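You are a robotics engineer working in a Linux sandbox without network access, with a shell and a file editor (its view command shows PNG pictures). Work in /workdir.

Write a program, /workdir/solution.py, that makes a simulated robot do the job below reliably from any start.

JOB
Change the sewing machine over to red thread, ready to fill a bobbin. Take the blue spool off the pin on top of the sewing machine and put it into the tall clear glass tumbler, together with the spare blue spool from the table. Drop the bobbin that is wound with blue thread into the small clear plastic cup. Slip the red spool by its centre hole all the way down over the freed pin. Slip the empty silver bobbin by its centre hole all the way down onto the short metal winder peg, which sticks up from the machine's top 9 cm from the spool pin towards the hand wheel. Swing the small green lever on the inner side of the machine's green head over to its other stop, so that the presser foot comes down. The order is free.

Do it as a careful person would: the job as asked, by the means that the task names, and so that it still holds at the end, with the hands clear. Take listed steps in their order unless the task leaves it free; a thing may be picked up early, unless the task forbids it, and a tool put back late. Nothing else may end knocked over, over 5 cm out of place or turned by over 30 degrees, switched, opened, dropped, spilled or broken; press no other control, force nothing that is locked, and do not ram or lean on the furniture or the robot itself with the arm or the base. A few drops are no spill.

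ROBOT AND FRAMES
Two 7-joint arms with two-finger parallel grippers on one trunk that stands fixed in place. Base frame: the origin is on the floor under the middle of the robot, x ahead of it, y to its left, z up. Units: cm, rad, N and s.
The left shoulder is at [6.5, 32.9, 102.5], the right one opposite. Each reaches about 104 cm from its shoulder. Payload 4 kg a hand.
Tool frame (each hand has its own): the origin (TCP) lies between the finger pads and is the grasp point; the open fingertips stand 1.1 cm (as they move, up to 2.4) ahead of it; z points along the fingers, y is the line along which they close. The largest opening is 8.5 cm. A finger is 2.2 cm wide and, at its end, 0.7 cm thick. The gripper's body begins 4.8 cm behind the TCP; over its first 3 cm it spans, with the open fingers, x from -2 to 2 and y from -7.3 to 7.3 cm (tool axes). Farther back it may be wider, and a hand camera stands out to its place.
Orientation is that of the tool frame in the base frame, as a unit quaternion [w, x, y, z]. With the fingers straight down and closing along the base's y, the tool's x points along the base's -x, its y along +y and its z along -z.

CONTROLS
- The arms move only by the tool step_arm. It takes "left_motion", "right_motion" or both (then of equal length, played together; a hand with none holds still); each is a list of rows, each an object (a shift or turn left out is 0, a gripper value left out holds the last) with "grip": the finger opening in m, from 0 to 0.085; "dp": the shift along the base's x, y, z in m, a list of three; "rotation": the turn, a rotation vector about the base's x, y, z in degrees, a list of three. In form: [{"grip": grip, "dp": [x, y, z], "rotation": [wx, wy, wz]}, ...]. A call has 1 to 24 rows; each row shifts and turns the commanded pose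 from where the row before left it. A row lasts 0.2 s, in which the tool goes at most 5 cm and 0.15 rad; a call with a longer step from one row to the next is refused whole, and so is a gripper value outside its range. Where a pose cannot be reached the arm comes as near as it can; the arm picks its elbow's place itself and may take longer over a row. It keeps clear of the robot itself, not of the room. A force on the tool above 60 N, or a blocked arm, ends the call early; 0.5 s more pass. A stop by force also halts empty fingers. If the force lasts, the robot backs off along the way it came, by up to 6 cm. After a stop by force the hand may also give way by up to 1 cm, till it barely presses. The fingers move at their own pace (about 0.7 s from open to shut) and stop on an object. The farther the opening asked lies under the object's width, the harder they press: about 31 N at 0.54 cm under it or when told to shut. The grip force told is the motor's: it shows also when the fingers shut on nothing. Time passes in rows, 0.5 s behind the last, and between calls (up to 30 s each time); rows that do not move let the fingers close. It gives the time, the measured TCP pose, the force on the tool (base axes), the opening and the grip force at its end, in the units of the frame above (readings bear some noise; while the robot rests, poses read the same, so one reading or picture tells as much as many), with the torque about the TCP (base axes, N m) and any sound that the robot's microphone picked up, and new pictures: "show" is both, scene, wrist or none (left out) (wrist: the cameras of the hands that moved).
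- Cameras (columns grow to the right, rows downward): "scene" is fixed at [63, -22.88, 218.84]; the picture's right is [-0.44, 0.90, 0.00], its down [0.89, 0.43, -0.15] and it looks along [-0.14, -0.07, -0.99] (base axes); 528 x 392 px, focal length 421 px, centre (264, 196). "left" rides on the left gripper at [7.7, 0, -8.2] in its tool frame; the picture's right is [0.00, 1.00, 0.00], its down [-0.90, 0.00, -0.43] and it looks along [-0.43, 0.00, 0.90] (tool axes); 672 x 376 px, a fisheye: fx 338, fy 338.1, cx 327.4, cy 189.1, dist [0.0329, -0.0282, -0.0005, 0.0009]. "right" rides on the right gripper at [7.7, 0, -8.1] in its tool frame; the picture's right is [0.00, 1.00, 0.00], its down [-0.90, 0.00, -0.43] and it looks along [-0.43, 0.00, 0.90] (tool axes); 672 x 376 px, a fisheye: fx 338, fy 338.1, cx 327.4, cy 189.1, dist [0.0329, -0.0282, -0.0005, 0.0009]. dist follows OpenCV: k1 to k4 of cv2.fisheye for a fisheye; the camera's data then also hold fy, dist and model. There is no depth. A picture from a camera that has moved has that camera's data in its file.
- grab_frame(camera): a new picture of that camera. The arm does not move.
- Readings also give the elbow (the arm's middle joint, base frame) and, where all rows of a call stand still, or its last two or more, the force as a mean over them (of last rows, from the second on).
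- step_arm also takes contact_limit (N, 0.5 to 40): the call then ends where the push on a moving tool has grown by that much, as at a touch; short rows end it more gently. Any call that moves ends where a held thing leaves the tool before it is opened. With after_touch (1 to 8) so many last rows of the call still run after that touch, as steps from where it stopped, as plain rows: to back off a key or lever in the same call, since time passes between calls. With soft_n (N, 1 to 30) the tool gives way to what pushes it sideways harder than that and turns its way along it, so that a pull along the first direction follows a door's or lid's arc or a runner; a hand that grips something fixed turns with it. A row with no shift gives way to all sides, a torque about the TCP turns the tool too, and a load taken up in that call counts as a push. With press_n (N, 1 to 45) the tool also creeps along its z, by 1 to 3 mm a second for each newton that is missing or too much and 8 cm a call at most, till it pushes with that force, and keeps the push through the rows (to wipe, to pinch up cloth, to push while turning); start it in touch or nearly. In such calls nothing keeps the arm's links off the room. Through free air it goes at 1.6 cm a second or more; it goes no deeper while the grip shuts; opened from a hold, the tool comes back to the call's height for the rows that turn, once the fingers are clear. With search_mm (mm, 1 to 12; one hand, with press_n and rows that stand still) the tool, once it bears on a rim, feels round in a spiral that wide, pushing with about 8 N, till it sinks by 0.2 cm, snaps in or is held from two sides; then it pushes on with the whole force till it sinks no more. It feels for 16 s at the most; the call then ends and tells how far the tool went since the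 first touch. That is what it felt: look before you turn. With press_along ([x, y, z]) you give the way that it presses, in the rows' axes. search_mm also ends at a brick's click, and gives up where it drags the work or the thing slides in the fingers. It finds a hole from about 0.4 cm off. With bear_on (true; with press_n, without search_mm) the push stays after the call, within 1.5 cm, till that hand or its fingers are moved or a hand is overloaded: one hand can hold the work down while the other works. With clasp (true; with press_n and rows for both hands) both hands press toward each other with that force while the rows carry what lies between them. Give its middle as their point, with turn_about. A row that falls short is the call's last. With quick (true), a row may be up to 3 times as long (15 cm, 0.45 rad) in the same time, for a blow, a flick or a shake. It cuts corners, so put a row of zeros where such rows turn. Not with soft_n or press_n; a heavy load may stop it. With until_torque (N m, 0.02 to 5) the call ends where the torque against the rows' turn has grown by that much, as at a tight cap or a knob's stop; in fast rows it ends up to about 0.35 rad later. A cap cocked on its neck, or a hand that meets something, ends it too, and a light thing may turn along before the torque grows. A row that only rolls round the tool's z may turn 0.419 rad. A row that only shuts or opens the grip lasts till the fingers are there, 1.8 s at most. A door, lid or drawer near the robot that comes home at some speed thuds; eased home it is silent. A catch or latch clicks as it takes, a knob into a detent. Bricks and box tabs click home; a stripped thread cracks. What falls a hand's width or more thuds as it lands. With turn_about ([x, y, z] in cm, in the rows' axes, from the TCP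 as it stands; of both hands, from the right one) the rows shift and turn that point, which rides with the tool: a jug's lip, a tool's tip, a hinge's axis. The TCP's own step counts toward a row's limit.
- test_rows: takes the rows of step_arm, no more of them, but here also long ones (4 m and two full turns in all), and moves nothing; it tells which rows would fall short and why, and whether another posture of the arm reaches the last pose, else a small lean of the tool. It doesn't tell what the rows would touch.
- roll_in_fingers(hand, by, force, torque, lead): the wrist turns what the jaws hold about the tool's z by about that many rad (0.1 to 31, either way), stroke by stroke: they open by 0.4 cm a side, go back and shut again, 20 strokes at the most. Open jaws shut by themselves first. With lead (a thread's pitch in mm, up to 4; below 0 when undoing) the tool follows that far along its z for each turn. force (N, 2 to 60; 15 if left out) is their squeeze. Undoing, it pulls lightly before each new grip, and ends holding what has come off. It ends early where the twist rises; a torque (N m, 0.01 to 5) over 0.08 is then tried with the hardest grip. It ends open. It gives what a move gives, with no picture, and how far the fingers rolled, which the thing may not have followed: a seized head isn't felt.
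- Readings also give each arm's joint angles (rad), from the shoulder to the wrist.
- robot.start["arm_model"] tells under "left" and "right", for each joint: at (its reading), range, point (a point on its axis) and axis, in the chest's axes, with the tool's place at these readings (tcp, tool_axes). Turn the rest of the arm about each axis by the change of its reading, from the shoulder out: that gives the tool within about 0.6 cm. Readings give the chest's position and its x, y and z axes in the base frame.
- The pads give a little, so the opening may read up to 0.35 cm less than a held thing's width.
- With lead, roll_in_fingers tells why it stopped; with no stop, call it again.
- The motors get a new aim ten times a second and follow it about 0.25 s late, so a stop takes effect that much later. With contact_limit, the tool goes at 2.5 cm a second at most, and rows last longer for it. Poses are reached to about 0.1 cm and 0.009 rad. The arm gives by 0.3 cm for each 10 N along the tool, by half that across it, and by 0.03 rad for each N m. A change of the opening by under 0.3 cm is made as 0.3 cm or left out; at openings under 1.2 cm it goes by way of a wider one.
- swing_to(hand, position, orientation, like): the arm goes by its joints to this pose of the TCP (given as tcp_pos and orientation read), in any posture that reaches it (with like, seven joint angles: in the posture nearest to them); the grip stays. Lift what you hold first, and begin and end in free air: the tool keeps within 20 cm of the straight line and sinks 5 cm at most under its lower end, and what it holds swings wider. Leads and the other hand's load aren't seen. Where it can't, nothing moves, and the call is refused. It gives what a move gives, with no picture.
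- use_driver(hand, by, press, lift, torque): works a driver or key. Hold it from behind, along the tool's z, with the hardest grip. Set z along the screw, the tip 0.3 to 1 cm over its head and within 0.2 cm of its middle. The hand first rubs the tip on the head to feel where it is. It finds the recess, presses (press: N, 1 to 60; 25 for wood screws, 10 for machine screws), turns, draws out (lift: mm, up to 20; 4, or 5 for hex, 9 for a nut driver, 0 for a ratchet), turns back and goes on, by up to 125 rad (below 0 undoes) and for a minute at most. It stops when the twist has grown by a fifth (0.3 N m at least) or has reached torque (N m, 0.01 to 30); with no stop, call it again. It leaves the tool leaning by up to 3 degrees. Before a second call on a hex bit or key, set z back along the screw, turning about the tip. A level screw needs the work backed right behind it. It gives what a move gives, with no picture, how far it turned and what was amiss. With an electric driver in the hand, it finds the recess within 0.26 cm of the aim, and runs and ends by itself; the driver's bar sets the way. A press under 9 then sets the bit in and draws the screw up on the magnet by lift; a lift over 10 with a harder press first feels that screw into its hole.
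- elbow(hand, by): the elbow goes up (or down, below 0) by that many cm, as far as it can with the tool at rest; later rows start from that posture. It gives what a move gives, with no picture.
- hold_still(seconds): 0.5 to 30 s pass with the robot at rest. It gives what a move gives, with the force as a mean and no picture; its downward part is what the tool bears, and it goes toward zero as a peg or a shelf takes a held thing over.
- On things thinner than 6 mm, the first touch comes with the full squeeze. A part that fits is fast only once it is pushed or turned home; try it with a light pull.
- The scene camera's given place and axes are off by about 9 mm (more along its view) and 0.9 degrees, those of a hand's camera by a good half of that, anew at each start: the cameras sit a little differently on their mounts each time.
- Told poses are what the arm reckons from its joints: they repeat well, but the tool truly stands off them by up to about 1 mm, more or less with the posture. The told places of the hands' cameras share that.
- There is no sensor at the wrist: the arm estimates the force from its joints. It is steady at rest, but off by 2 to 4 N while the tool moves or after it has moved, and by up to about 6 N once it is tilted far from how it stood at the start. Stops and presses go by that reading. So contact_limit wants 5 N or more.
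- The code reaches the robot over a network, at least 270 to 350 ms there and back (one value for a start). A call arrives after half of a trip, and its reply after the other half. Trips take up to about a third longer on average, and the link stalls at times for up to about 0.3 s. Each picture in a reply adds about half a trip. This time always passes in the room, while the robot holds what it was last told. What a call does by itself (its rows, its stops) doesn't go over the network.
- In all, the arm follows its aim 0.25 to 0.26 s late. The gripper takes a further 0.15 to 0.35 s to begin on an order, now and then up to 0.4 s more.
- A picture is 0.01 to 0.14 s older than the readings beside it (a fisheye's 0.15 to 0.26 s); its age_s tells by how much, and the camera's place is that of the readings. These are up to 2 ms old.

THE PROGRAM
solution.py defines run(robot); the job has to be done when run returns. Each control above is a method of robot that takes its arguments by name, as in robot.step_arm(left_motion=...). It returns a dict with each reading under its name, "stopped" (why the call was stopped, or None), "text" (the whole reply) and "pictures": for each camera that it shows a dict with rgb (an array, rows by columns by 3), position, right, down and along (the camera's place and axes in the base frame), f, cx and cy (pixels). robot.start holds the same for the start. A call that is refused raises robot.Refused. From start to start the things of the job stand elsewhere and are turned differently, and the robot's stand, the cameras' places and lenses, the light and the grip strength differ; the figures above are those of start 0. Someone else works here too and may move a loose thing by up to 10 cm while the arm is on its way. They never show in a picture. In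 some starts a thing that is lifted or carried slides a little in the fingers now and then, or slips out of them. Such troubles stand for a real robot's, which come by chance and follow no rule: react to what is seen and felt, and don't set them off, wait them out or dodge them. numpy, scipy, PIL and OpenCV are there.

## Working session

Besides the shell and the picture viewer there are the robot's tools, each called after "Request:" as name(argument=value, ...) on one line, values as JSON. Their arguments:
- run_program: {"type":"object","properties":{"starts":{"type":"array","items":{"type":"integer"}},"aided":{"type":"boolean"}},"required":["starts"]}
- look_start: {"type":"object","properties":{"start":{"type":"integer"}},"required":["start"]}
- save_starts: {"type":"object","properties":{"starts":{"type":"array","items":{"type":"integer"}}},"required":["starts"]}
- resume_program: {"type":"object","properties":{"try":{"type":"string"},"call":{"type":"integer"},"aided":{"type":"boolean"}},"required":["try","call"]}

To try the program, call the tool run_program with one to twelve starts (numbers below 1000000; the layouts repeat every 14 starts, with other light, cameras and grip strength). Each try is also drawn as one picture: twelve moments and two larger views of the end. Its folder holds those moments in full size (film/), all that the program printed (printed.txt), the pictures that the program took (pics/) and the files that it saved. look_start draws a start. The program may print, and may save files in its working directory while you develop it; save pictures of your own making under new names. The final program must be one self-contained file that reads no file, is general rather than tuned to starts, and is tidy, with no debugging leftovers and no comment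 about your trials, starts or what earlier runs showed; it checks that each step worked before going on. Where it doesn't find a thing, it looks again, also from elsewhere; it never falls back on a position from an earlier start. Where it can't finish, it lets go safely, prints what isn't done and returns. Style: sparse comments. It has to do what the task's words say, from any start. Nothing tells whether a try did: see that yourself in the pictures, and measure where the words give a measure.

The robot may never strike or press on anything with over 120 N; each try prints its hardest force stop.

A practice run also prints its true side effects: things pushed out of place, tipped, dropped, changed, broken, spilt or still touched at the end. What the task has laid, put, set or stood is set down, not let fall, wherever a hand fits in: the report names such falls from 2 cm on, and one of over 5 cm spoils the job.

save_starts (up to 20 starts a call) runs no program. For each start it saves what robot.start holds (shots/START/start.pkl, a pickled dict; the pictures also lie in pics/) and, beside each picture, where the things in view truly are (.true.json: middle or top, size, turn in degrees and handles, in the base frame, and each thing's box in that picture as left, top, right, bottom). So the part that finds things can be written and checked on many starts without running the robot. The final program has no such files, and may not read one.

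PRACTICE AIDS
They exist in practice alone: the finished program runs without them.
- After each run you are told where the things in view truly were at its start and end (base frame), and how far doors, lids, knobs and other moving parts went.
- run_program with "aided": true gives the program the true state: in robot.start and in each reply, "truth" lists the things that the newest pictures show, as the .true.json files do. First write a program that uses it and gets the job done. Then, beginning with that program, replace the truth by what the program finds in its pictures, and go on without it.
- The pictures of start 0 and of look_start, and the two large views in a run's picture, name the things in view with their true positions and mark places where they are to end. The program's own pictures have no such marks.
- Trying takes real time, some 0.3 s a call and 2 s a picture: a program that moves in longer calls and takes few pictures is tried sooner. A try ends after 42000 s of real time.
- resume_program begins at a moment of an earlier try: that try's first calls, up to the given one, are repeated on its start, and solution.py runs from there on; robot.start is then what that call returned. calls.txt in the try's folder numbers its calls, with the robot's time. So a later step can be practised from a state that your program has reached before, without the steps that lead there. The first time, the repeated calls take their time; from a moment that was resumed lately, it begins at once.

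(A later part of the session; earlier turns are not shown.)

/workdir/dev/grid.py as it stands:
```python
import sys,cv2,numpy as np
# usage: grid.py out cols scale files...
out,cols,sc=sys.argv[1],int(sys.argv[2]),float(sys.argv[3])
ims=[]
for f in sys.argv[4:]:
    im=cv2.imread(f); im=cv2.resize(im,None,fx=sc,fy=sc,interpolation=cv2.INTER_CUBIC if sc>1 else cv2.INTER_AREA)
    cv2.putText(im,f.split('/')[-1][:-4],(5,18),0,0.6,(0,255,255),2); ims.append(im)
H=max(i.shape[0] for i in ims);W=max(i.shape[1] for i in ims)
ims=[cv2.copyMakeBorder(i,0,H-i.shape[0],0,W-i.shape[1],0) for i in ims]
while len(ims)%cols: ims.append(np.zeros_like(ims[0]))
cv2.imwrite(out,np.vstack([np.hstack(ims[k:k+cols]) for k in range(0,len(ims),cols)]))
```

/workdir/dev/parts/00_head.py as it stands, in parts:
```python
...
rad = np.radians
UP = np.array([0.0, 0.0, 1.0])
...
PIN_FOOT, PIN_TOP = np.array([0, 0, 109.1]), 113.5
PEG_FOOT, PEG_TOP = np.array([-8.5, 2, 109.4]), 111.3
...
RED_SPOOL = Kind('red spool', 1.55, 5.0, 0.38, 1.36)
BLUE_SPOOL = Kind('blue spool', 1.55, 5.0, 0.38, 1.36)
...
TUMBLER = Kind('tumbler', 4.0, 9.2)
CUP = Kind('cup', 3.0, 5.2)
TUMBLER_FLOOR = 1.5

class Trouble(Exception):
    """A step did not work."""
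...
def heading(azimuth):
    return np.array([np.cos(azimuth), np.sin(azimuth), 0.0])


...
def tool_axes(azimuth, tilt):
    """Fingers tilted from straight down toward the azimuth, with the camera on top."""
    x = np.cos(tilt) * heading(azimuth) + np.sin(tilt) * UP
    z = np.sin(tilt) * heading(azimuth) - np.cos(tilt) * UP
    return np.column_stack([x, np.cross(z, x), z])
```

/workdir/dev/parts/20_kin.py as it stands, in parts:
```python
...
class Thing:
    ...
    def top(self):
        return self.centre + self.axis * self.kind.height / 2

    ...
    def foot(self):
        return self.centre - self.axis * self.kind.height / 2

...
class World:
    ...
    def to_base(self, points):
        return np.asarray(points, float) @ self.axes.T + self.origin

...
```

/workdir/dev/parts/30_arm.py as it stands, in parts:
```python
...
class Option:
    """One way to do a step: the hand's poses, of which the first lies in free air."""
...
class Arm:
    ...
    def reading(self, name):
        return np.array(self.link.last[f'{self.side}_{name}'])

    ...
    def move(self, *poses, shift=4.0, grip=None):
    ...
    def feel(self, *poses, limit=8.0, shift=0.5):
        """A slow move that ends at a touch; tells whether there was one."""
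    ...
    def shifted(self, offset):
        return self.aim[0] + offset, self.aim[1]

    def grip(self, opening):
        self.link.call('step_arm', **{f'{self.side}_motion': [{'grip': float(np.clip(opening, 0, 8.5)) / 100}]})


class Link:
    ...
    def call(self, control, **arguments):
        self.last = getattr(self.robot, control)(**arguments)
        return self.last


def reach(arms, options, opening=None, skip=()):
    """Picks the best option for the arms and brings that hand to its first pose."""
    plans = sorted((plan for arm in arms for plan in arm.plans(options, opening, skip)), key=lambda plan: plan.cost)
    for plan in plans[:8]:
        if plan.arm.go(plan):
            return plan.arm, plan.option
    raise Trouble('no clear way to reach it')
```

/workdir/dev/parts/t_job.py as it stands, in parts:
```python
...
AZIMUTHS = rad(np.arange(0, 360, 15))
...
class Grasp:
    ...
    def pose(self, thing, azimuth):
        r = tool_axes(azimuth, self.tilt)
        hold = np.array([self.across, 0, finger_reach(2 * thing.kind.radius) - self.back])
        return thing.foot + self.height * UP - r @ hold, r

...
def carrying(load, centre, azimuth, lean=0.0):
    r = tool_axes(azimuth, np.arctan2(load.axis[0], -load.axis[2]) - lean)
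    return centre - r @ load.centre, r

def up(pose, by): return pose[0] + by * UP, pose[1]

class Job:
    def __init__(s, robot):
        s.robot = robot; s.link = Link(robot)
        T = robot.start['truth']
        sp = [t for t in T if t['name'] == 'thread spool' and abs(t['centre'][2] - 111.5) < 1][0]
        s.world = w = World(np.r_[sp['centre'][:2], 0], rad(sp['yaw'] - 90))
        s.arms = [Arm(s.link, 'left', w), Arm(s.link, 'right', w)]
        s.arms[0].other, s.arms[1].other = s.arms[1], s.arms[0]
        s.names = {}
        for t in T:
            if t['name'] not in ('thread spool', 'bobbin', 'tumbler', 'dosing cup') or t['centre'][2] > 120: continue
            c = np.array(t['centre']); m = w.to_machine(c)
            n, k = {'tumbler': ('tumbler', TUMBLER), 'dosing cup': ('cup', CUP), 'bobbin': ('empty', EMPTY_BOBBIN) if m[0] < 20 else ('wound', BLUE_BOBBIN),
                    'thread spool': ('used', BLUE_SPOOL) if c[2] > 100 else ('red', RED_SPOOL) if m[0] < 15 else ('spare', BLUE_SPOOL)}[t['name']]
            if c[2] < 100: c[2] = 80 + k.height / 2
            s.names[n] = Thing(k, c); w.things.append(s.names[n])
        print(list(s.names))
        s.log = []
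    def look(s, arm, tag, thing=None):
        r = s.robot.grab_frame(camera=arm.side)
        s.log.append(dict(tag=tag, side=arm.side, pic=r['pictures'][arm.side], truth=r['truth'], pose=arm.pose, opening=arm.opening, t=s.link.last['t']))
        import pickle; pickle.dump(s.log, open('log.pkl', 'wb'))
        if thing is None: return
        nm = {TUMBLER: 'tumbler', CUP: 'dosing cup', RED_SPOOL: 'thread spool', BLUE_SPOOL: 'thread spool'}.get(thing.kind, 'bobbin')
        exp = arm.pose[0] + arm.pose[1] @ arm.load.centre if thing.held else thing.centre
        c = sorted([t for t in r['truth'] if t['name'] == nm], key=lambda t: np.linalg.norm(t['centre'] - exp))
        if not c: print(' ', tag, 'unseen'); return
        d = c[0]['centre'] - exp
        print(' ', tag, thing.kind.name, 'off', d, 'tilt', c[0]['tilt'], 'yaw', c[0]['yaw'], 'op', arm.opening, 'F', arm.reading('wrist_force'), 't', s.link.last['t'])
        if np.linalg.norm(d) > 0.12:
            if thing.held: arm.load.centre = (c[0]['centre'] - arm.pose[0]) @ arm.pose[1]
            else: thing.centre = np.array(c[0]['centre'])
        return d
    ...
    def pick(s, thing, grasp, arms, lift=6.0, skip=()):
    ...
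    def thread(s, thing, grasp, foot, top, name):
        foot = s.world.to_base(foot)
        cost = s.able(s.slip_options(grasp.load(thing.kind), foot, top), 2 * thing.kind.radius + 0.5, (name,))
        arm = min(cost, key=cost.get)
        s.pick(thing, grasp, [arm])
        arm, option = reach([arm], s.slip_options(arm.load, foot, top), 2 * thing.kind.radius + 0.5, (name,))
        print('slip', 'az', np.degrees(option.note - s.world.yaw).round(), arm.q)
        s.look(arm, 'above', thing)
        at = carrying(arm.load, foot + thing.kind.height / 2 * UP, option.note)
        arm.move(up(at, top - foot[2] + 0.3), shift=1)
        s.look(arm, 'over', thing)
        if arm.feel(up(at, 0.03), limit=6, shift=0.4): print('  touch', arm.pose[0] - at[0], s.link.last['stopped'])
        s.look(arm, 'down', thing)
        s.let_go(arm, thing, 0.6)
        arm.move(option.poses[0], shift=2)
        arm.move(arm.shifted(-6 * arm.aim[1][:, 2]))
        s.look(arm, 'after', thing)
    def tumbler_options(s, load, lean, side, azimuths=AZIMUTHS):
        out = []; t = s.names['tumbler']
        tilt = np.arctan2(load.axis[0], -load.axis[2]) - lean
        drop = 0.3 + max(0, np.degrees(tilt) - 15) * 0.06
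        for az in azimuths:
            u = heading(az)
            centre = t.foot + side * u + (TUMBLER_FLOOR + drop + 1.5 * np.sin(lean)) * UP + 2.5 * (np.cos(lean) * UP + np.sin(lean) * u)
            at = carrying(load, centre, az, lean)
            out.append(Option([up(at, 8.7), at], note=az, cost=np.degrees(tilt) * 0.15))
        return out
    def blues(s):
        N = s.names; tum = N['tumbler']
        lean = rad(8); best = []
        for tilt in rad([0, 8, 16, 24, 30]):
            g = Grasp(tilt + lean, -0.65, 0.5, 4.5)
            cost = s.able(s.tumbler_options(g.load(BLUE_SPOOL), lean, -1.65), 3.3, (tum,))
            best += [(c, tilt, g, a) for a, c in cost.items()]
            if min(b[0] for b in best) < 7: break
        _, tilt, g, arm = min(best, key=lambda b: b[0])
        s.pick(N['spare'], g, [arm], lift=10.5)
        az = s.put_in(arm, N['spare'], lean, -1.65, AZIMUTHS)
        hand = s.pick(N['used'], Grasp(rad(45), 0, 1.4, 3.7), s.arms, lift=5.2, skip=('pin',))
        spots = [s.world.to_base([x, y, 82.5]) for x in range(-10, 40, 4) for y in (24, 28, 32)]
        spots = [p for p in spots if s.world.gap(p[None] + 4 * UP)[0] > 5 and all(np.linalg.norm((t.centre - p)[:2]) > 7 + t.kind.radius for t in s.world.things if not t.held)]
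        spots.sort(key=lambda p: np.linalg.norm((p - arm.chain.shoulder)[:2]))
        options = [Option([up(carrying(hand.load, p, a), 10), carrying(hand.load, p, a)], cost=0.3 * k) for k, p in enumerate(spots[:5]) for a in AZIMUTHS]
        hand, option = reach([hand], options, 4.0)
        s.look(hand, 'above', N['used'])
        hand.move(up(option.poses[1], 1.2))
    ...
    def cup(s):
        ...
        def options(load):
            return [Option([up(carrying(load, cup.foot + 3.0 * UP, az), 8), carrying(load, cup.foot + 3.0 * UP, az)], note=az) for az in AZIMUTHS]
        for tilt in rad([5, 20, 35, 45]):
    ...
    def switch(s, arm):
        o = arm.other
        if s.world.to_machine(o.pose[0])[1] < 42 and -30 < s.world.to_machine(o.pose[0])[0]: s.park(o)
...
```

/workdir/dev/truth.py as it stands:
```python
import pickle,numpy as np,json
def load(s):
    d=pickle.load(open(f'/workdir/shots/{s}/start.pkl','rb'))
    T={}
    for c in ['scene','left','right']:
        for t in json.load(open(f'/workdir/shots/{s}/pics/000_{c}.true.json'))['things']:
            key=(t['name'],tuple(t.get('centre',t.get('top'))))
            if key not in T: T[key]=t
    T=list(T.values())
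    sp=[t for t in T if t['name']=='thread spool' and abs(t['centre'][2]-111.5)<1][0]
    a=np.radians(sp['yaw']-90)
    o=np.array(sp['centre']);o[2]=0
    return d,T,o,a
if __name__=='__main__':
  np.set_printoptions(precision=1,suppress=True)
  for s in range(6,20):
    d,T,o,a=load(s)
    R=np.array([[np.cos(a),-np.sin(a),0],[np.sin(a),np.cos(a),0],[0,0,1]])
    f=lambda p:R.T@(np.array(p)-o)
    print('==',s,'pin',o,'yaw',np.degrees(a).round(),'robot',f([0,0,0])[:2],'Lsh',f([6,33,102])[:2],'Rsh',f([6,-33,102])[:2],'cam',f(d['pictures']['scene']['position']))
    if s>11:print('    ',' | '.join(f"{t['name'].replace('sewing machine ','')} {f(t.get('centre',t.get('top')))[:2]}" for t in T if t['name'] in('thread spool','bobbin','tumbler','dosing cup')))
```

Request:
resume_program(try="008_start3", call=14, aided=true)

```text
start 3: the program ran to its end; ended at 136 s after 42 calls; force stops 0; side effects: empty bobbin is still touched; picture: runs/011_start3/film.png
truly, at the start (base frame, cm): thread spool middle [27.0, -87.0, 111.5], turned 90.0 degrees; tumbler middle [39.8, -59.8, 84.6], turned -176.0 degrees; thread spool middle [56.9, -56.0, 82.5], turned -73.0 degrees; bobbin middle [63.3, -66.1, 80.6], turned 96.0 degrees; dosing cup middle [65.4, -59.0, 82.6], turned 169.0 degrees; thread spool middle [19.8, -51.7, 82.5], turned 80.0 degrees; spool pin top [27.0, -87.0, 109.1], turned 180.0 degrees; bobbin middle [36.2, -52.8, 80.6], turned -55.0 degrees; bobbin winder top [18.5, -85.0, 109.4], turned 180.0 degrees; presser foot lever middle [39.7, -79.1, 97.7], turned to 50.0 degrees (shut 0.0, open 50.0); sewing machine speed dial middle [17.5, -76.9, 99.0], turned to 55.0 degrees (shut 0.0, open 110.0); sewing machine hand wheel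 middle [9.6, -85.0, 102.5], turned to -0.0 degrees (shut 0.0, open 360.0); bobbin winder slider middle [21.8, -82.1, 109.8], slid to 0.0 (shut 0.0, open 2.0); bobbin winder spindle middle [18.5, -85.0, 109.7], turned to 0.0 degrees (shut 0.0, open 360.0); sewing machine power switch middle [14.5, -76.9, 90.5], turned to -0.0 degrees (shut 0.0, open 50.0); thimble middle [5.0, -55.0, 81.0], turned 90.0 degrees
truly, at the end (base frame, cm): thread spool middle [27.0, -87.0, 111.5], turned 90.0 degrees; tumbler middle [39.8, -59.8, 84.6], turned -176.0 degrees; thread spool middle [56.9, -56.0, 82.5], turned -73.0 degrees; bobbin middle [63.3, -66.1, 80.6], turned 96.0 degrees; dosing cup middle [65.4, -59.0, 82.6], turned 169.0 degrees; thread spool middle [19.8, -51.7, 82.5], turned 80.0 degrees; spool pin top [27.0, -87.0, 109.1], turned -180.0 degrees; bobbin middle [18.8, -84.7, 111.8], turned -30.0 degrees; bobbin winder top [18.5, -85.0, 109.4], turned -121.0 degrees; presser foot lever middle [39.7, -79.1, 97.7], turned to 49.4 degrees (shut 0.0, open 50.0); bobbin winder spindle middle [18.5, -85.0, 109.7], turned to 59.0 degrees (shut 0.0, open 360.0); bobbin winder slider middle [21.8, -82.1, 109.8], slid to 0.0 (shut 0.0, open 2.0); sewing machine hand wheel middle [9.6, -85.0, 102.5], turned to -0.0 degrees (shut 0.0, open 360.0); sewing machine speed dial middle [17.5, -76.9, 99.0], turned to 55.0 degrees (shut 0.0, open 110.0); sewing machine middle [36.0, -80.8, 96.7], turned -180.0 degrees; sewing machine run button middle [46.0, -78.1, 98.5], slid to -0.0 (shut 0.0, open 0.3)
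truly, parts that move: presser foot lever turns from 0 (shut) to 50 (open) degrees: 50 at the start, 49.4 to 50 on the way, 49.4 at the end; sewing machine speed dial turns from 0 (shut) to 110 (open) degrees: 55 at the start, 55 to 55 on the way, 55 at the end; sewing machine hand wheel turns from 0 (shut) to 360 (open) degrees: -0 at the start, -0 to -0 on the way, -0 at the end; bobbin winder slider slides from 0 (shut) to 20 (open) mm: 0 at the start, 0 to 0 on the way, 0 at the end; bobbin winder spindle turns from 0 (shut) to 360 (open) degrees: 0 at the start, -0.2 to 59 on the way, 59 at the end; sewing machine power switch turns from 0 (shut) to 50 (open) degrees: -0 at the start, -0 to -0 on the way, -0 at the end; sewing machine run button slides from 0 (shut) to 3 (open) mm: -0 at the start, -0 to -0 on the way, -0 at the end
.85 None
[-0.16 -0.24] [ 18.38 -84.1  113.8 ] [-1.79  0.49  6.05] 1.85 None
[-0.08 -0.24] [ 18.47 -84.06 113.79] [-1.41  1.98  7.47] 1.85 None
[ 0.   -0.24] [ 18.59 -84.06 113.81] [-2.34  0.51  6.3 ] 1.85 None
[ 0.08 -0.24] [ 18.67 -84.08 113.8 ] [-1.1   1.38  5.71] 1.85 None
[ 0.16 -0.24] [ 18.75 -84.11 113.8 ] [-1.84  0.63  5.07] 1.85 None
[([18.7, -85.2, 111.8], 0)]
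[-0.24 -0.16] [ 18.37 -83.97 113.78] [-1.28  2.56  6.04] 1.85 None
[-0.16 -0.16] [ 18.38 -84.02 113.78] [-1.14 -0.88  4.16] 1.85 None
[-0.08 -0.16] [ 18.48 -84.02 113.8 ] [-2.26  0.78  7.79] 1.85 None
[ 0.   -0.16] [ 18.56 -84.02 113.8 ] [-1.84  0.78  4.53] 1.85 None
[ 0.08 -0.16] [ 18.59 -84.02 113.8 ] [-1.86  1.69  5.53] 1.85 None
[ 0.16 -0.16] [ 18.72 -84.03 113.79] [-1.82  1.39  4.97] 1.85 None
[([18.7, -85.1, 111.8], 0)]
[-0.24 -0.08] [ 18.36 -83.94 113.8 ] [-1.44  0.96  5.12] 1.85 None
[-0.16 -0.08] [ 18.38 -83.91 113.8 ] [-1.76  1.09  6.79] 1.85 None
[-0.08 -0.08] [ 18.49 -83.93 113.79] [-1.87  1.1   4.2 ] 1.81 None
[ 0.   -0.08] [ 18.54 -83.92 113.61] [-0.38  0.6   3.66] 1.81 None
[ 0.08 -0.08] [ 18.61 -83.91 113.79] [-1.65  0.39  4.26] 1.81 None
[ 0.16 -0.08] [ 18.74 -83.91 113.79] [-0.58  1.98  5.56] 1.81 None
[([18.7, -85.0, 111.8], 0)]
[-0.24  0.  ] [ 18.34 -83.85 113.79] [-1.53  1.57  4.94] 1.81 None
[-0.16  0.  ] [ 18.45 -83.83 113.82] [-1.    0.62  6.5 ] 1.81 None
[-0.08  0.  ] [ 18.5  -83.8  113.81] [-0.62  1.27  6.09] 1.81 None
[0. 0.] [ 18.54 -83.8  113.81] [-0.75  0.77  4.94] 1.81 None
[0.08 0.  ] [ 18.66 -83.83 113.8 ] [-1.1   2.23  5.03] 1.81 None
[0.16 0.  ] [ 18.7  -83.83 113.8 ] [-1.59  0.87  5.07] 1.81 None
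[([18.7, -84.9, 111.8], 0)]
[-0.24  0.08] [ 18.35 -83.74 113.82] [-2.97  0.96  5.22] 1.81 None
[-0.16  0.08] [ 18.4  -83.78 113.79] [-1.45  0.68  4.23] 1.81 None
[-0.08  0.08] [ 18.52 -83.76 113.82] [-0.39  0.13  4.53] 1.81 None
[0.   0.08] [ 18.54 -83.76 113.82] [-0.63  1.24  5.11] 1.81 None
[0.08 0.08] [ 18.66 -83.74 113.78] [-0.86  1.2   4.32] 1.81 None
[0.16 0.08] [ 18.72 -83.71 113.81] [-1.53  1.82  4.78] 1.81 None
[([18.7, -84.8, 111.8], 0)]
[-0.24  0.16] [ 18.36 -83.64 113.79] [-1.51  1.44  4.68] 1.81 None
[-0.16  0.16] [ 18.41 -83.64 113.79] [-0.88  1.07  4.96] 1.81 None
[-0.08  0.16] [ 18.46 -83.63 113.82] [-1.61  1.83  4.34] 1.81 None
[0.   0.16] [ 18.6  -83.63 113.81] [-1.71  1.42  5.64] 1.81 None
[0.08 0.16] [ 18.69 -83.66 113.79] [-1.25  0.69  5.16] 1.81 None
[0.16 0.16] [ 18.75 -83.63 113.79] [-1.35  1.22  6.1 ] 1.81 None
[([18.8, -84.7, 111.8], 0)]
```

```bash
cd /workdir; cat > solution.py <<'E'
import numpy as np
np.set_printoptions(precision=2, suppress=True, linewidth=160)
GOAL=np.array([18.54,-83.90,113.80])
def run(robot):
    last=robot.start
    def to(p,n=2):
        nonlocal last
        d=(np.array(p)-last['right_tcp_pos'])/100/n
        last=robot.step_arm(right_motion=[{'dp':d.tolist()}]*n)
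    def show(r,tag):
        g=robot.grab_frame(camera='right')
        b=[t for t in g['truth'] if t['name']=='bobbin' and t['centre'][2]>100]
        print(tag,r['t'],np.array(r['right_tcp_pos'])-GOAL,np.array(r['right_wrist_force']),r['right_opening'],r['stopped'],b and (b[0]['centre'],b[0]['tilt'],b[0]['yaw']))
    for k,off in enumerate([(0.06,0),(0,0.1),(-0.12,0.05),(0.1,-0.15),(-0.2,-0.1),(0.05,0.25)]):
        to(GOAL+[*off,0.25]); show(last,'over')
        last=robot.step_arm(right_motion=[{}]*3,press_n=16,press_along=[0,0,-1],search_mm=4)
        show(last,'search')
        if k==0: print(last['text'])
        else: print([l for l in last['text'].split('\n') if not l.startswith(('left','right','chest','t:'))])
        last=robot.step_arm(right_motion=[{'dp':[0,0,0.004]}]*8); show(last,'up')
E
```

```text
(no output)
```

Request:
resume_program(try="008_start3", call=14, aided=true)

```text
start 3: the program ran to its end; ended at 149 s after 36 calls; force stops 0; side effects: empty bobbin is still touched; picture: runs/012_start3/film.png
truly, at the start (base frame, cm): thread spool middle [27.0, -87.0, 111.5], turned 90.0 degrees; tumbler middle [39.8, -59.8, 84.6], turned -176.0 degrees; thread spool middle [56.9, -56.0, 82.5], turned -73.0 degrees; bobbin middle [63.3, -66.1, 80.6], turned 96.0 degrees; dosing cup middle [65.4, -59.0, 82.6], turned 169.0 degrees; thread spool middle [19.8, -51.7, 82.5], turned 80.0 degrees; spool pin top [27.0, -87.0, 109.1], turned 180.0 degrees; bobbin middle [36.2, -52.8, 80.6], turned -55.0 degrees; bobbin winder top [18.5, -85.0, 109.4], turned 180.0 degrees; presser foot lever middle [39.7, -79.1, 97.7], turned to 50.0 degrees (shut 0.0, open 50.0); sewing machine speed dial middle [17.5, -76.9, 99.0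], turned to 55.0 degrees (shut 0.0, open 110.0); sewing machine hand wheel middle [9.6, -85.0, 102.5], turned to -0.0 degrees (shut 0.0, open 360.0); bobbin winder slider middle [21.8, -82.1, 109.8], slid to 0.0 (shut 0.0, open 2.0); bobbin winder spindle middle [18.5, -85.0, 109.7], turned to 0.0 degrees (shut 0.0, open 360.0); sewing machine power switch middle [14.5, -76.9, 90.5], turned to -0.0 degrees (shut 0.0, open 50.0); thimble middle [5.0, -55.0, 81.0], turned 90.0 degrees
truly, at the end (base frame, cm): thread spool middle [27.0, -87.0, 111.5], turned 90.0 degrees; tumbler middle [39.8, -59.8, 84.6], turned -176.0 degrees; thread spool middle [56.9, -56.0, 82.5], turned -73.0 degrees; bobbin middle [63.3, -66.1, 80.6], turned 96.0 degrees; dosing cup middle [65.4, -59.0, 82.6], turned 169.0 degrees; thread spool middle [19.8, -51.7, 82.5], turned 80.0 degrees; spool pin top [27.0, -87.0, 109.1], turned -180.0 degrees; bobbin middle [18.7, -84.7, 114.3], turned -31.0 degrees; presser foot lever middle [39.7, -79.1, 97.7], turned to 49.1 degrees (shut 0.0, open 50.0); bobbin winder spindle middle [18.5, -85.0, 109.7], turned to -17.4 degrees (shut 0.0, open 360.0); bobbin winder slider middle [21.8, -82.1, 109.8], slid to 0.0 (shut 0.0, open 2.0); sewing machine hand wheel middle [9.6, -85.0, 102.5], turned to 0.0 degrees (shut 0.0, open 360.0); sewing machine speed dial middle [17.5, -76.9, 99.0], turned to 55.0 degrees (shut 0.0, open 110.0); sewing machine middle [36.0, -80.7, 96.7], turned -180.0 degrees; thread spool middle [21.1, -111.6, 130.5], turned -169.0 degrees; thread spool middle [25.2, -111.6, 130.5], turned 169.0 degrees
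truly, parts that move: presser foot lever turns from 0 (shut) to 50 (open) degrees: 50 at the start, 49.1 to 50 on the way, 49.1 at the end; sewing machine speed dial turns from 0 (shut) to 110 (open) degrees: 55 at the start, 55 to 55 on the way, 55 at the end; sewing machine hand wheel turns from 0 (shut) to 360 (open) degrees: -0 at the start, -0 to -0 on the way, 0 at the end; bobbin winder slider slides from 0 (shut) to 20 (open) mm: 0 at the start, 0 to 0 on the way, 0 at the end; bobbin winder spindle turns from 0 (shut) to 360 (open) degrees: 0 at the start, -39 to 40.4 on the way, -17.4 at the end; sewing machine power switch turns from 0 (shut) to 50 (open) degrees: -0 at the start, -0 to -0 on the way, -0 at the end; sewing machine run button slides from 0 (shut) to 3 (open) mm: -0 at the start, -0 to -0 on the way, -0 at the end
ripper_force: 22.1
right_joint angles: [-1.785, 0.077, -0.686, 1.888, 0.794, 0.564, -1.012]
right_elbow: [4.7, -35.58, 144.49]
right joints allow a turn about the tool's z of: [2.094, -4.363]
the right tool went since the first touch: [-0.03, 0.09, -1.87]
chest position: [0.0, -0.0, 102.49]
chest axes: [[1.0, 0.0, 0.0], [0.0, 1.0, 0.0], [0.0, 0.0, 1.0]]
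stopped in row 3 (right hand): it sank and bears again, or is held from two sides; the commanded pose is now the measured one
up 47.8 [0.04 0.01 1.31] [-0.5  0.9 -1.9] 1.81 None ([18.5, -85.1, 113.2], 0, -31.0)
over 49.6 [-0.02  0.15  0.23] [-0.3  0.4  0.3] 1.81 None ([18.5, -84.9, 112.1], 0, -31.0)
search 54.4 [ 0.01  0.11 -1.92] [-1.3  0.3  1.2] 1.81 stopped in row 3 (right hand): it sank and bears again, or is held from two sides; the commanded pose is now the measured one ([18.5, -85.0, 110.0], 1, -31.0)
['the right tool went since the first touch: [0.0, 0.05, -1.51]', 'stopped in row 3 (right hand): it sank and bears again, or is held from two sides; the commanded pose is now the measured one']
up 57.3 [0.1  0.03 1.26] [-1.3  1.2 -0.6] 1.81 None ([18.6, -85.1, 113.2], 1, -31.0)
over 59.0 [-0.17  0.05  0.18] [-0.7  0.5  0. ] 1.81 None ([18.3, -85.1, 112.1], 1, -31.0)
search 77.2 [-0.19  0.12 -0.2 ] [-4.3 -0.6  8.2] 1.81 None ([18.3, -85.0, 111.8], 1, -32.0)
['the right tool went since the first touch: [-0.04, 0.08, -0.06]']
up 80.1 [0.01 0.24 2.39] [-1.2  0.8 -1.6] 1.81 None ([18.5, -84.9, 114.4], 1, -31.0)
over 81.8 [ 0.08 -0.22  0.19] [-1.9  0.6  0.4] 1.81 None ([18.6, -85.3, 112.2], 1, -31.0)
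search 99.9 [-0.01 -0.21 -0.21] [-2.4  0.5  7.1] 1.81 None ([18.4, -85.3, 111.8], 1, -32.0)
['the right tool went since the first touch: [-0.11, 0.01, -0.01]']
up 102.9 [ 0.14 -0.05  2.38] [ 0.   1.5 -1.1] 1.81 None ([18.6, -85.2, 114.3], 1, -31.0)
over 104.6 [-0.24 -0.09  0.15] [ 0.  -0.3  0.7] 1.81 None ([18.3, -85.2, 112.2], 1, -31.0)
search 122.8 [-0.28 -0.08 -0.22] [-3.6  0.9  6.5] 1.81 None ([18.1, -85.2, 111.8], 1, -32.0)
['the right tool went since the first touch: [-0.06, 0.01, -0.01]']
up 125.7 [-0.19 -0.08  2.39] [-0.6  1.2 -2.5] 1.81 None ([18.3, -85.2, 114.3], 1, -31.0)
over 127.5 [0.14 0.32 0.17] [-0.8  1.2  0.7] 1.81 None ([18.6, -84.8, 112.2], 1, -31.0)
search 145.7 [-0.01  0.27 -0.22] [-4.   1.2  8.3] 1.81 None ([18.4, -84.8, 111.8], 1, -32.0)
['the right tool went since the first touch: [-0.12, 0.01, -0.01]']
up 148.6 [0.18 0.43 2.35] [-0.4  1.4 -1.2] 1.81 None ([18.7, -84.7, 114.3], 1, -31.0)
```

```bash
cd /workdir/dev; cat > a2.py <<'E'
from truth import *
np.set_printoptions(precision=0,suppress=True)
for s in range(14):
    d,T,o,a=load(s)
    R=np.array([[np.cos(a),-np.sin(a),0],[np.sin(a),np.cos(a),0],[0,0,1]])
    f=lambda p:R.T@(np.array(p)-o)
    L,Rr=f([6.5,33,102])[:2],f([6.5,-33,102])[:2]
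    print('==',s,'yaw',np.degrees(a).round(),'robot',f([0,0,0])[:2],'L',L,'R',Rr,'tcp',f(d['left_tcp_pos']),f(d['right_tcp_pos']))
    out=[]
    for t in sorted(T,key=lambda t:f(t.get('centre',t.get('top')))[0]):
        if t['name'] in('thread spool','bobbin','tumbler','dosing cup') and t['centre'][2]<120:
            p=f(t['centre'])[:2]; out.append(f"{t['name'][-5:]}{p} {np.linalg.norm(p-L):.0f}/{np.linalg.norm(p-Rr):.0f}")
    print('    ',' | '.join(out))
E
python3 a2.py; python3 grid.py z.png 4 0.75 $(for s in 0 1 2 3 4 5 6 7 8 9 10 11 12 13 14 15; do echo ../shots/$s/pics/000_scene.png; done)
```

```text
== 0 yaw 0.0 robot [-52.  52.] L [-46.  85.] R [-46.  19.] tcp [-15.  86. 113.] [-35. -13. 113.]
     spool[-6. 33.] 66/42 | spool[0. 0.] 96/49 | obbin[ 6. 31.] 74/53 | spool[26. 29.] 91/72 | obbin[33. 25.] 99/79 | mbler[37. 34.] 97/84 | g cup[42. 15.] 112/87
== 1 yaw 45.0 robot [-27.  87.] L [  1. 106.] R [-46.  59.] tcp [ 23.  84. 113.] [-24.  37. 113.]
     spool[-1. 35.] 71/50 | spool[0. 0.] 106/75 | obbin[ 5. 32.] 74/58 | mbler[13. 35.] 71/63 | spool[25. 28.] 82/78 | obbin[33. 22.] 90/87 | g cup[35. 30.] 83/86
== 2 yaw 45.0 robot [-2. 92.] L [ 26. 111.] R [-21.  64.] tcp [ 48.  89. 113.] [-37.  34. 113.]
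     spool[-3. 35.] 81/34 | spool[0. 0.] 114/67 | obbin[ 4. 36.] 78/37 | mbler[17. 33.] 78/48 | spool[28. 29.] 82/60 | obbin[30. 25.] 86/64 | g cup[41. 29.] 84/71
== 3 yaw 0.0 robot [-27.  87.] L [-20. 120.] R [-20.  54.] tcp [ 10. 121. 113.] [-21.  20. 113.]
     spool[-7. 35.] 86/23 | spool[0. 0.] 122/58 | obbin[ 9. 34.] 91/36 | mbler[13. 27.] 99/43 | spool[30. 31.] 102/55 | obbin[36. 21.] 114/66 | g cup[38. 28.] 109/64
== 4 yaw 0.0 robot [-47.  57.] L [-40.  90.] R [-40.  24.] tcp [-10.  91. 113.] [-31.  -9. 113.]
     spool[-3. 34.] 67/39 | spool[0. 0.] 99/47 | obbin[ 3. 28.] 76/44 | mbler[17. 34.] 80/58 | spool[25. 32.] 87/66 | obbin[37. 30.] 98/78 | g cup[41. 14.] 112/82
== 5 yaw 45.0 robot [-12.  92.] L [ 16. 111.] R [-31.  64.] tcp [ 38.  89. 113.] [ -9.  42. 113.]
     spool[-1. 29.] 84/46 | spool[0. 0.] 112/71 | obbin[ 8. 32.] 80/51 | spool[26. 27.] 84/68 | mbler[29. 34.] 77/67 | obbin[33. 24.] 88/75 | g cup[40. 30.] 84/78
== 6 yaw 90.0 robot [-27.  87.] L [ 6. 80.] R [-60.  80.] tcp [  7.  50. 113.] [-60.  50. 113.]
     spool[-0. 28.] 52/79 | spool[0. 0.] 81/100 | obbin[ 7. 28.] 53/85 | mbler[14. 34.] 47/87 | spool[32. 24.] 62/107 | obbin[38. 20.] 68/115 | g cup[41. 14.] 75/121
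== 7 yaw -225.0 robot [-22.  87.] L [-3. 59.] R [-50. 106.] tcp [ 13.  29. 113.] [-72.  84. 113.]
     spool[0. 0.] 59/117 | spool[ 1. 30.] 30/91 | obbin[ 6. 35.] 26/90 | mbler[15. 30.] 34/100 | spool[25. 28.] 42/108 | g cup[32. 35.] 43/108 | obbin[35. 24.] 52/118
== 8 yaw 0.0 robot [-12.  92.] L [ -6. 125.] R [-6. 59.] tcp [ 25. 126. 113.] [ -6.  25. 113.]
     spool[-2. 28.] 97/31 | spool[0. 0.] 125/59 | obbin[ 7. 30.] 96/32 | mbler[17. 33.] 95/34 | spool[28. 29.] 102/45 | obbin[33. 24.] 108/52 | g cup[40. 24.] 111/58
== 9 yaw 0.0 robot [-57.  57.] L [-50.  90.] R [-50.  24.] tcp [-20.  91. 113.] [-40.  -9. 113.]
     spool[0. 0.] 103/56 | spool[ 1. 22.] 85/51 | obbin[ 4. 30.] 81/54 | mbler[10. 32.] 84/61 | spool[25. 37.] 92/77 | obbin[34. 24.] 107/85 | g cup[36. 33.] 104/87
== 10 yaw 45.0 robot [-47.  67.] L [-19.  86.] R [-66.  39.] tcp [  3.  64. 113.] [-44.  17. 113.]
     spool[-8. 33.] 54/58 | spool[0. 0.] 88/76 | obbin[ 2. 26.] 63/69 | mbler[12. 29.] 65/79 | spool[29. 35.] 70/95 | obbin[36. 25.] 82/103 | g cup[42. 15.] 93/110
== 11 yaw 45.0 robot [-42.  62.] L [-14.  81.] R [-61.  34.] tcp [  8.  59. 113.] [-39.  12. 113.]
     spool[-2. 34.] 48/59 | spool[0. 0.] 82/70 | obbin[ 7. 28.] 57/68 | spool[25. 25.] 68/87 | mbler[33. 35.] 65/93 | obbin[34. 22.] 75/95 | g cup[43. 25.] 79/104
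== 12 yaw 0.0 robot [-47.  57.] L [-40.  90.] R [-40.  24.] tcp [-10.  91. 113.] [-31.  -9. 113.]
     spool[-6. 30.] 69/35 | spool[0. 0.] 99/47 | obbin[ 2. 23.] 79/43 | mbler[14. 32.] 79/55 | spool[28. 28.] 92/68 | obbin[32. 24.] 98/72 | g cup[40. 18.] 108/81
== 13 yaw 45.0 robot [-47.  77.] L [-19.  96.] R [-66.  49.] tcp [  3.  74. 113.] [-35.  18. 113.]
     spool[-5. 31.] 66/63 | spool[0. 0.] 98/82 | obbin[ 4. 25.] 75/74 | mbler[17. 33.] 72/84 | spool[27. 30.] 80/94 | g cup[36. 33.] 84/103 | obbin[36. 22.] 92/105
```

View /workdir/dev/z.png

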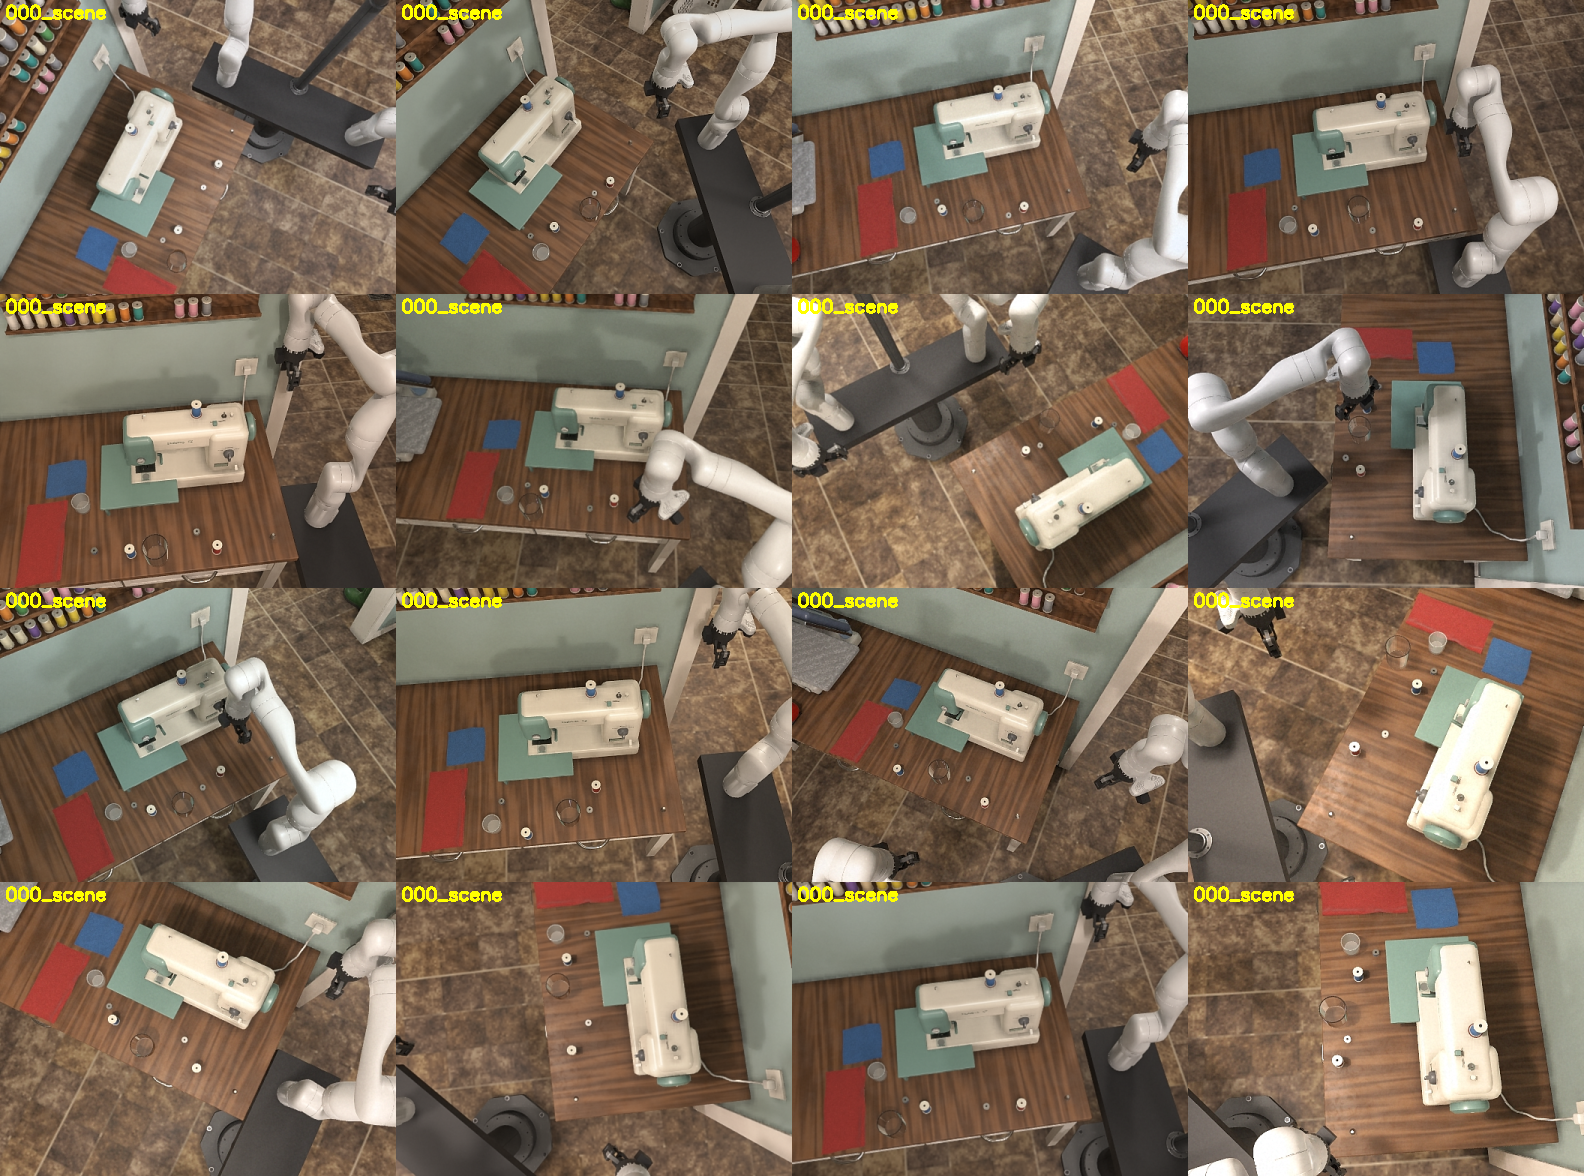

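```bash
cd /workdir/dev/parts; python3 - <<'E'
s=open('t_job.py').read()
s=s.replace('''        import pickle; pickle.dump(s.log, open('log.pkl', 'wb'))
        if thing is None: return
''','''        if thing is None: thing = next((t for t in s.world.things if t.held), None)
        for n, t in s.names.items():
            if t.held or t is thing: continue
            nm = {TUMBLER: 'tumbler', CUP: 'dosing cup', RED_SPOOL: 'thread spool', BLUE_SPOOL: 'thread spool'}.get(t.kind, 'bobbin')
            c = sorted([u for u in r['truth'] if u['name'] == nm and all(np.linalg.norm(u['centre'] - o.centre) > 0.6 and not (o.held and np.linalg.norm(u['centre'] - arm.pose[0]) < 7) for o in s.names.values() if o is not t)], key=lambda u: np.linalg.norm(u['centre'] - t.centre))
            if c and 0.3 < np.linalg.norm(c[0]['centre'] - t.centre) < 12:
                print('  MOVED', tag, n, c[0]['centre'] - t.centre, c[0]['tilt'], 't', s.link.last['t'], 'hand', arm.pose[0] - t.centre); t.centre = np.array(c[0]['centre'])
        if thing is None: return
''')
s=s.replace('''        if np.linalg.norm(d) > 0.12:
''','''        if thing.held: print('      in tool', (c[0]['centre'] - arm.pose[0]) @ arm.pose[1], 'SLID' * int(np.linalg.norm(d) > 0.3))
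        if thing.held and arm.opening < 1:
            thing.held = False; arm.load = None; thing.centre = np.array(c[0]['centre']); raise Trouble('LOST ' + str(c[0]) + s.link.last['text'])
        if np.linalg.norm(d) > 0.12:
''')
s=s.replace('''        s.look(arm, 'over', thing)
        if arm.feel(up(at, 0.03), limit=6, shift=0.4): print('  touch', arm.pose[0] - at[0], s.link.last['stopped'])
''','''        d = s.look(arm, 'over', thing)
        at = carrying(arm.load, foot + thing.kind.height / 2 * UP, option.note)
        s.tap(arm, up(at, top - foot[2]), thing.kind.hole - 0.275)
        s.look(arm, 'in', thing)
        at = np.r_[arm.pose[0][:2], at[0][2]], at[1]
        if name == 'peg':
            for k in range(8):
                arm.aim = (np.r_[at[0][:2], at[0][2] - 0.2 - 0.25 * k], at[1]) if False else arm.aim
                goal = up(at, -0.3 - 0.25 * k)
                s.link.call('step_arm', **{arm.side + '_motion': arm.rows([goal], 0.25) + [{}, {}]})
                print('   press', arm.pose[0] - at[0], arm.reading('wrist_force'))
                if arm.pose[0][2] < at[0][2] + 0.2 and arm.reading('wrist_force')[2] > 14: break
            s.link.call('step_arm', **{arm.side + '_motion': arm.rows([up(at, 0)], 0.5)})
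        elif arm.feel(up(at, 0.03), limit=8, shift=0.4): print('  touch', arm.pose[0] - at[0], s.link.last['stopped'])
''')
s=s.replace('''        s.look(arm, 'above', thing)
        at = carrying(arm.load, foot + thing.kind.height / 2 * UP, option.note)
        arm.move(up(at, top - foot[2] + 0.3), shift=1)
''','''        s.look(arm, 'above', thing)
        at = carrying(arm.load, foot + thing.kind.height / 2 * UP, option.note)
        arm.move((at[0] + (top - foot[2] + 1.5) * UP - (2.5 + thing.kind.radius * 1.2) * heading(option.note), at[1]), shift=2)
        s.look(arm, 'beside', thing)
        at = carrying(arm.load, foot + thing.kind.height / 2 * UP, option.note)
        arm.move(up(at, top - foot[2] + 1.5), up(at, top - foot[2] + 0.5), shift=1)
''')
s=s.replace('''    def tumbler_options(''','''    def tap(s, arm, top, clearance):
        grid = 0.02 * (np.moveaxis(np.indices((41, 41)), 0, -1) - 20)
        far = np.linalg.norm(grid, axis=-1)
        belief = np.exp(-0.5 * (far / 0.05) ** 2) + 0.04 * np.exp(-0.5 * (far / 0.14) ** 2)
        level, spot, bias = None, np.array([clearance + 0.13, 0]), np.zeros(2)
        for k in range(40):
            at = top[0] + np.r_[spot - bias, level or 0], top[1]
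            rows = arm.rows([up(arm.aim, max(0, at[0][2] + 0.5 - arm.aim[0][2]))], 0.5) + [{}] + arm.rows([up(at, 0.5), up(at, -0.42)], 0.2) + [{}, {}]
            s.link.call('step_arm', **{arm.side + '_motion': rows})
            p = arm.pose[0] - top[0]
            print('   tap', k, spot, p, arm.reading('wrist_force'), s.link.last['t'])
            if p[2] < (-0.3 if level is None else level - 0.1): return
            level = p[2] if level is None else level
            bias += 0.4 * (p[:2] - spot)
            belief *= 1 - 0.9 * np.exp(-(np.linalg.norm(grid - p[:2], axis=-1) / clearance) ** 4)
            spot = grid.reshape(-1, 2)[ndimage.gaussian_filter(belief, 1.6).argmax()]
        raise Trouble('no hole')
    def view_options(s, point, distances, slants, azimuths=AZIMUTHS):
        out = []
        for d in distances:
            for slant in slants:
                for az in azimuths:
                    r = tool_axes(az, slant + rad(17))
                    out.append(Option([(point - d * tool_axes(az, slant)[:, 2] - r @ [7.7, 0, -8.2], r)], cost=2 * abs(slant - slants[0]) + 0.1 * abs(d - distances[0]), note=az))
        return out
    def survey(s):
        w = s.world
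        point = w.to_base([-3, 1, 112])
        arm, option = reach(s.arms, s.view_options(point, [26], rad([20, 35, 5])))
        s.look(arm, 'machine')
        az = option.note
        for d, slant, turns in [(19, 20, [-35, -25]), (19, 20, [35, 25]), (24, 40, [0, 15, -15])]:
            try: reach([arm], s.view_options(point, [d, d + 3], rad([slant, slant + 12]), az + rad(turns)))
            except Trouble: print('no view'); continue
            s.look(arm, 'machine')
        for x in (0, 18, 36):
            arm, option = reach([arm], s.view_options(w.to_base([x, 27, 82]), [34, 40, 46], rad([20, 35, 48])))
            s.look(arm, 'survey')
        print('survey done', s.link.last['t'])
    def tumbler_options(''')
s=s.replace('cup.foot + 3.0 * UP','cup.foot + 4.9 * UP')
s=s.replace("        _, tilt, g, arm = min(best, key=lambda b: b[0])\n        s.pick(N['spare']","        _, tilt, g, arm = min(best, key=lambda b: b[0])\n        s.switch(arm)\n        s.pick(N['spare']")
s=s.replace("        arm = min(cost, key=cost.get)\n","        arm = min(cost, key=cost.get)\n        s.switch(arm)\n")
s=s[:s.index('def run(robot):')]+'''def run(robot):
    import pickle, traceback
    j = Job(robot); N = j.names
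    for step in [j.survey, lambda: j.thread(N['empty'], Grasp(rad(45), -0.6, 0.5, 0.82), PEG_FOOT, PEG_TOP, 'peg'), j.blues, j.cup,
                 lambda: j.thread(N['red'], Grasp(rad(45), 0, 1.4, 3.7), PIN_FOOT, PIN_TOP, 'pin'), j.lever]:
        try: step()
        except Exception as e:
            print('TROUBLE', traceback.format_exc()[-1800:])
            for t in j.world.things: t.held = False
            for a in j.arms:
                try:
                    if a.load: a.grip(5); a.load = None
                    a.move(a.shifted(max(0, 100 - a.aim[0][2]) * UP)); j.look(a, 'trouble')
                except Exception: pass
    for e in j.log: e['pic'] = {k: v for k, v in e['pic'].items()}
    pickle.dump(dict(log=j.log, origin=j.world.origin, yaw=j.world.yaw), open('log.pkl', 'wb'))
    print('done', j.link.last['t'])
'''
s=s.replace("s.names = {}","s.names = {}; s.log = []")
open('t_job.py','w').write(s)
h=open('00_head.py').read().replace('TUMBLER_FLOOR = 1.5','TUMBLER_FLOOR = 1.2')
open('00_head.py','w').write(h)
E
cat 00_head.py 20_kin.py 30_arm.py t_job.py > ../../solution.py; python3 -c "import ast;ast.parse(open('../../solution.py').read())"; df -h /workdir | tail -1
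```

```text
/dev/vda        252G  1.6G   80G   2% /
```

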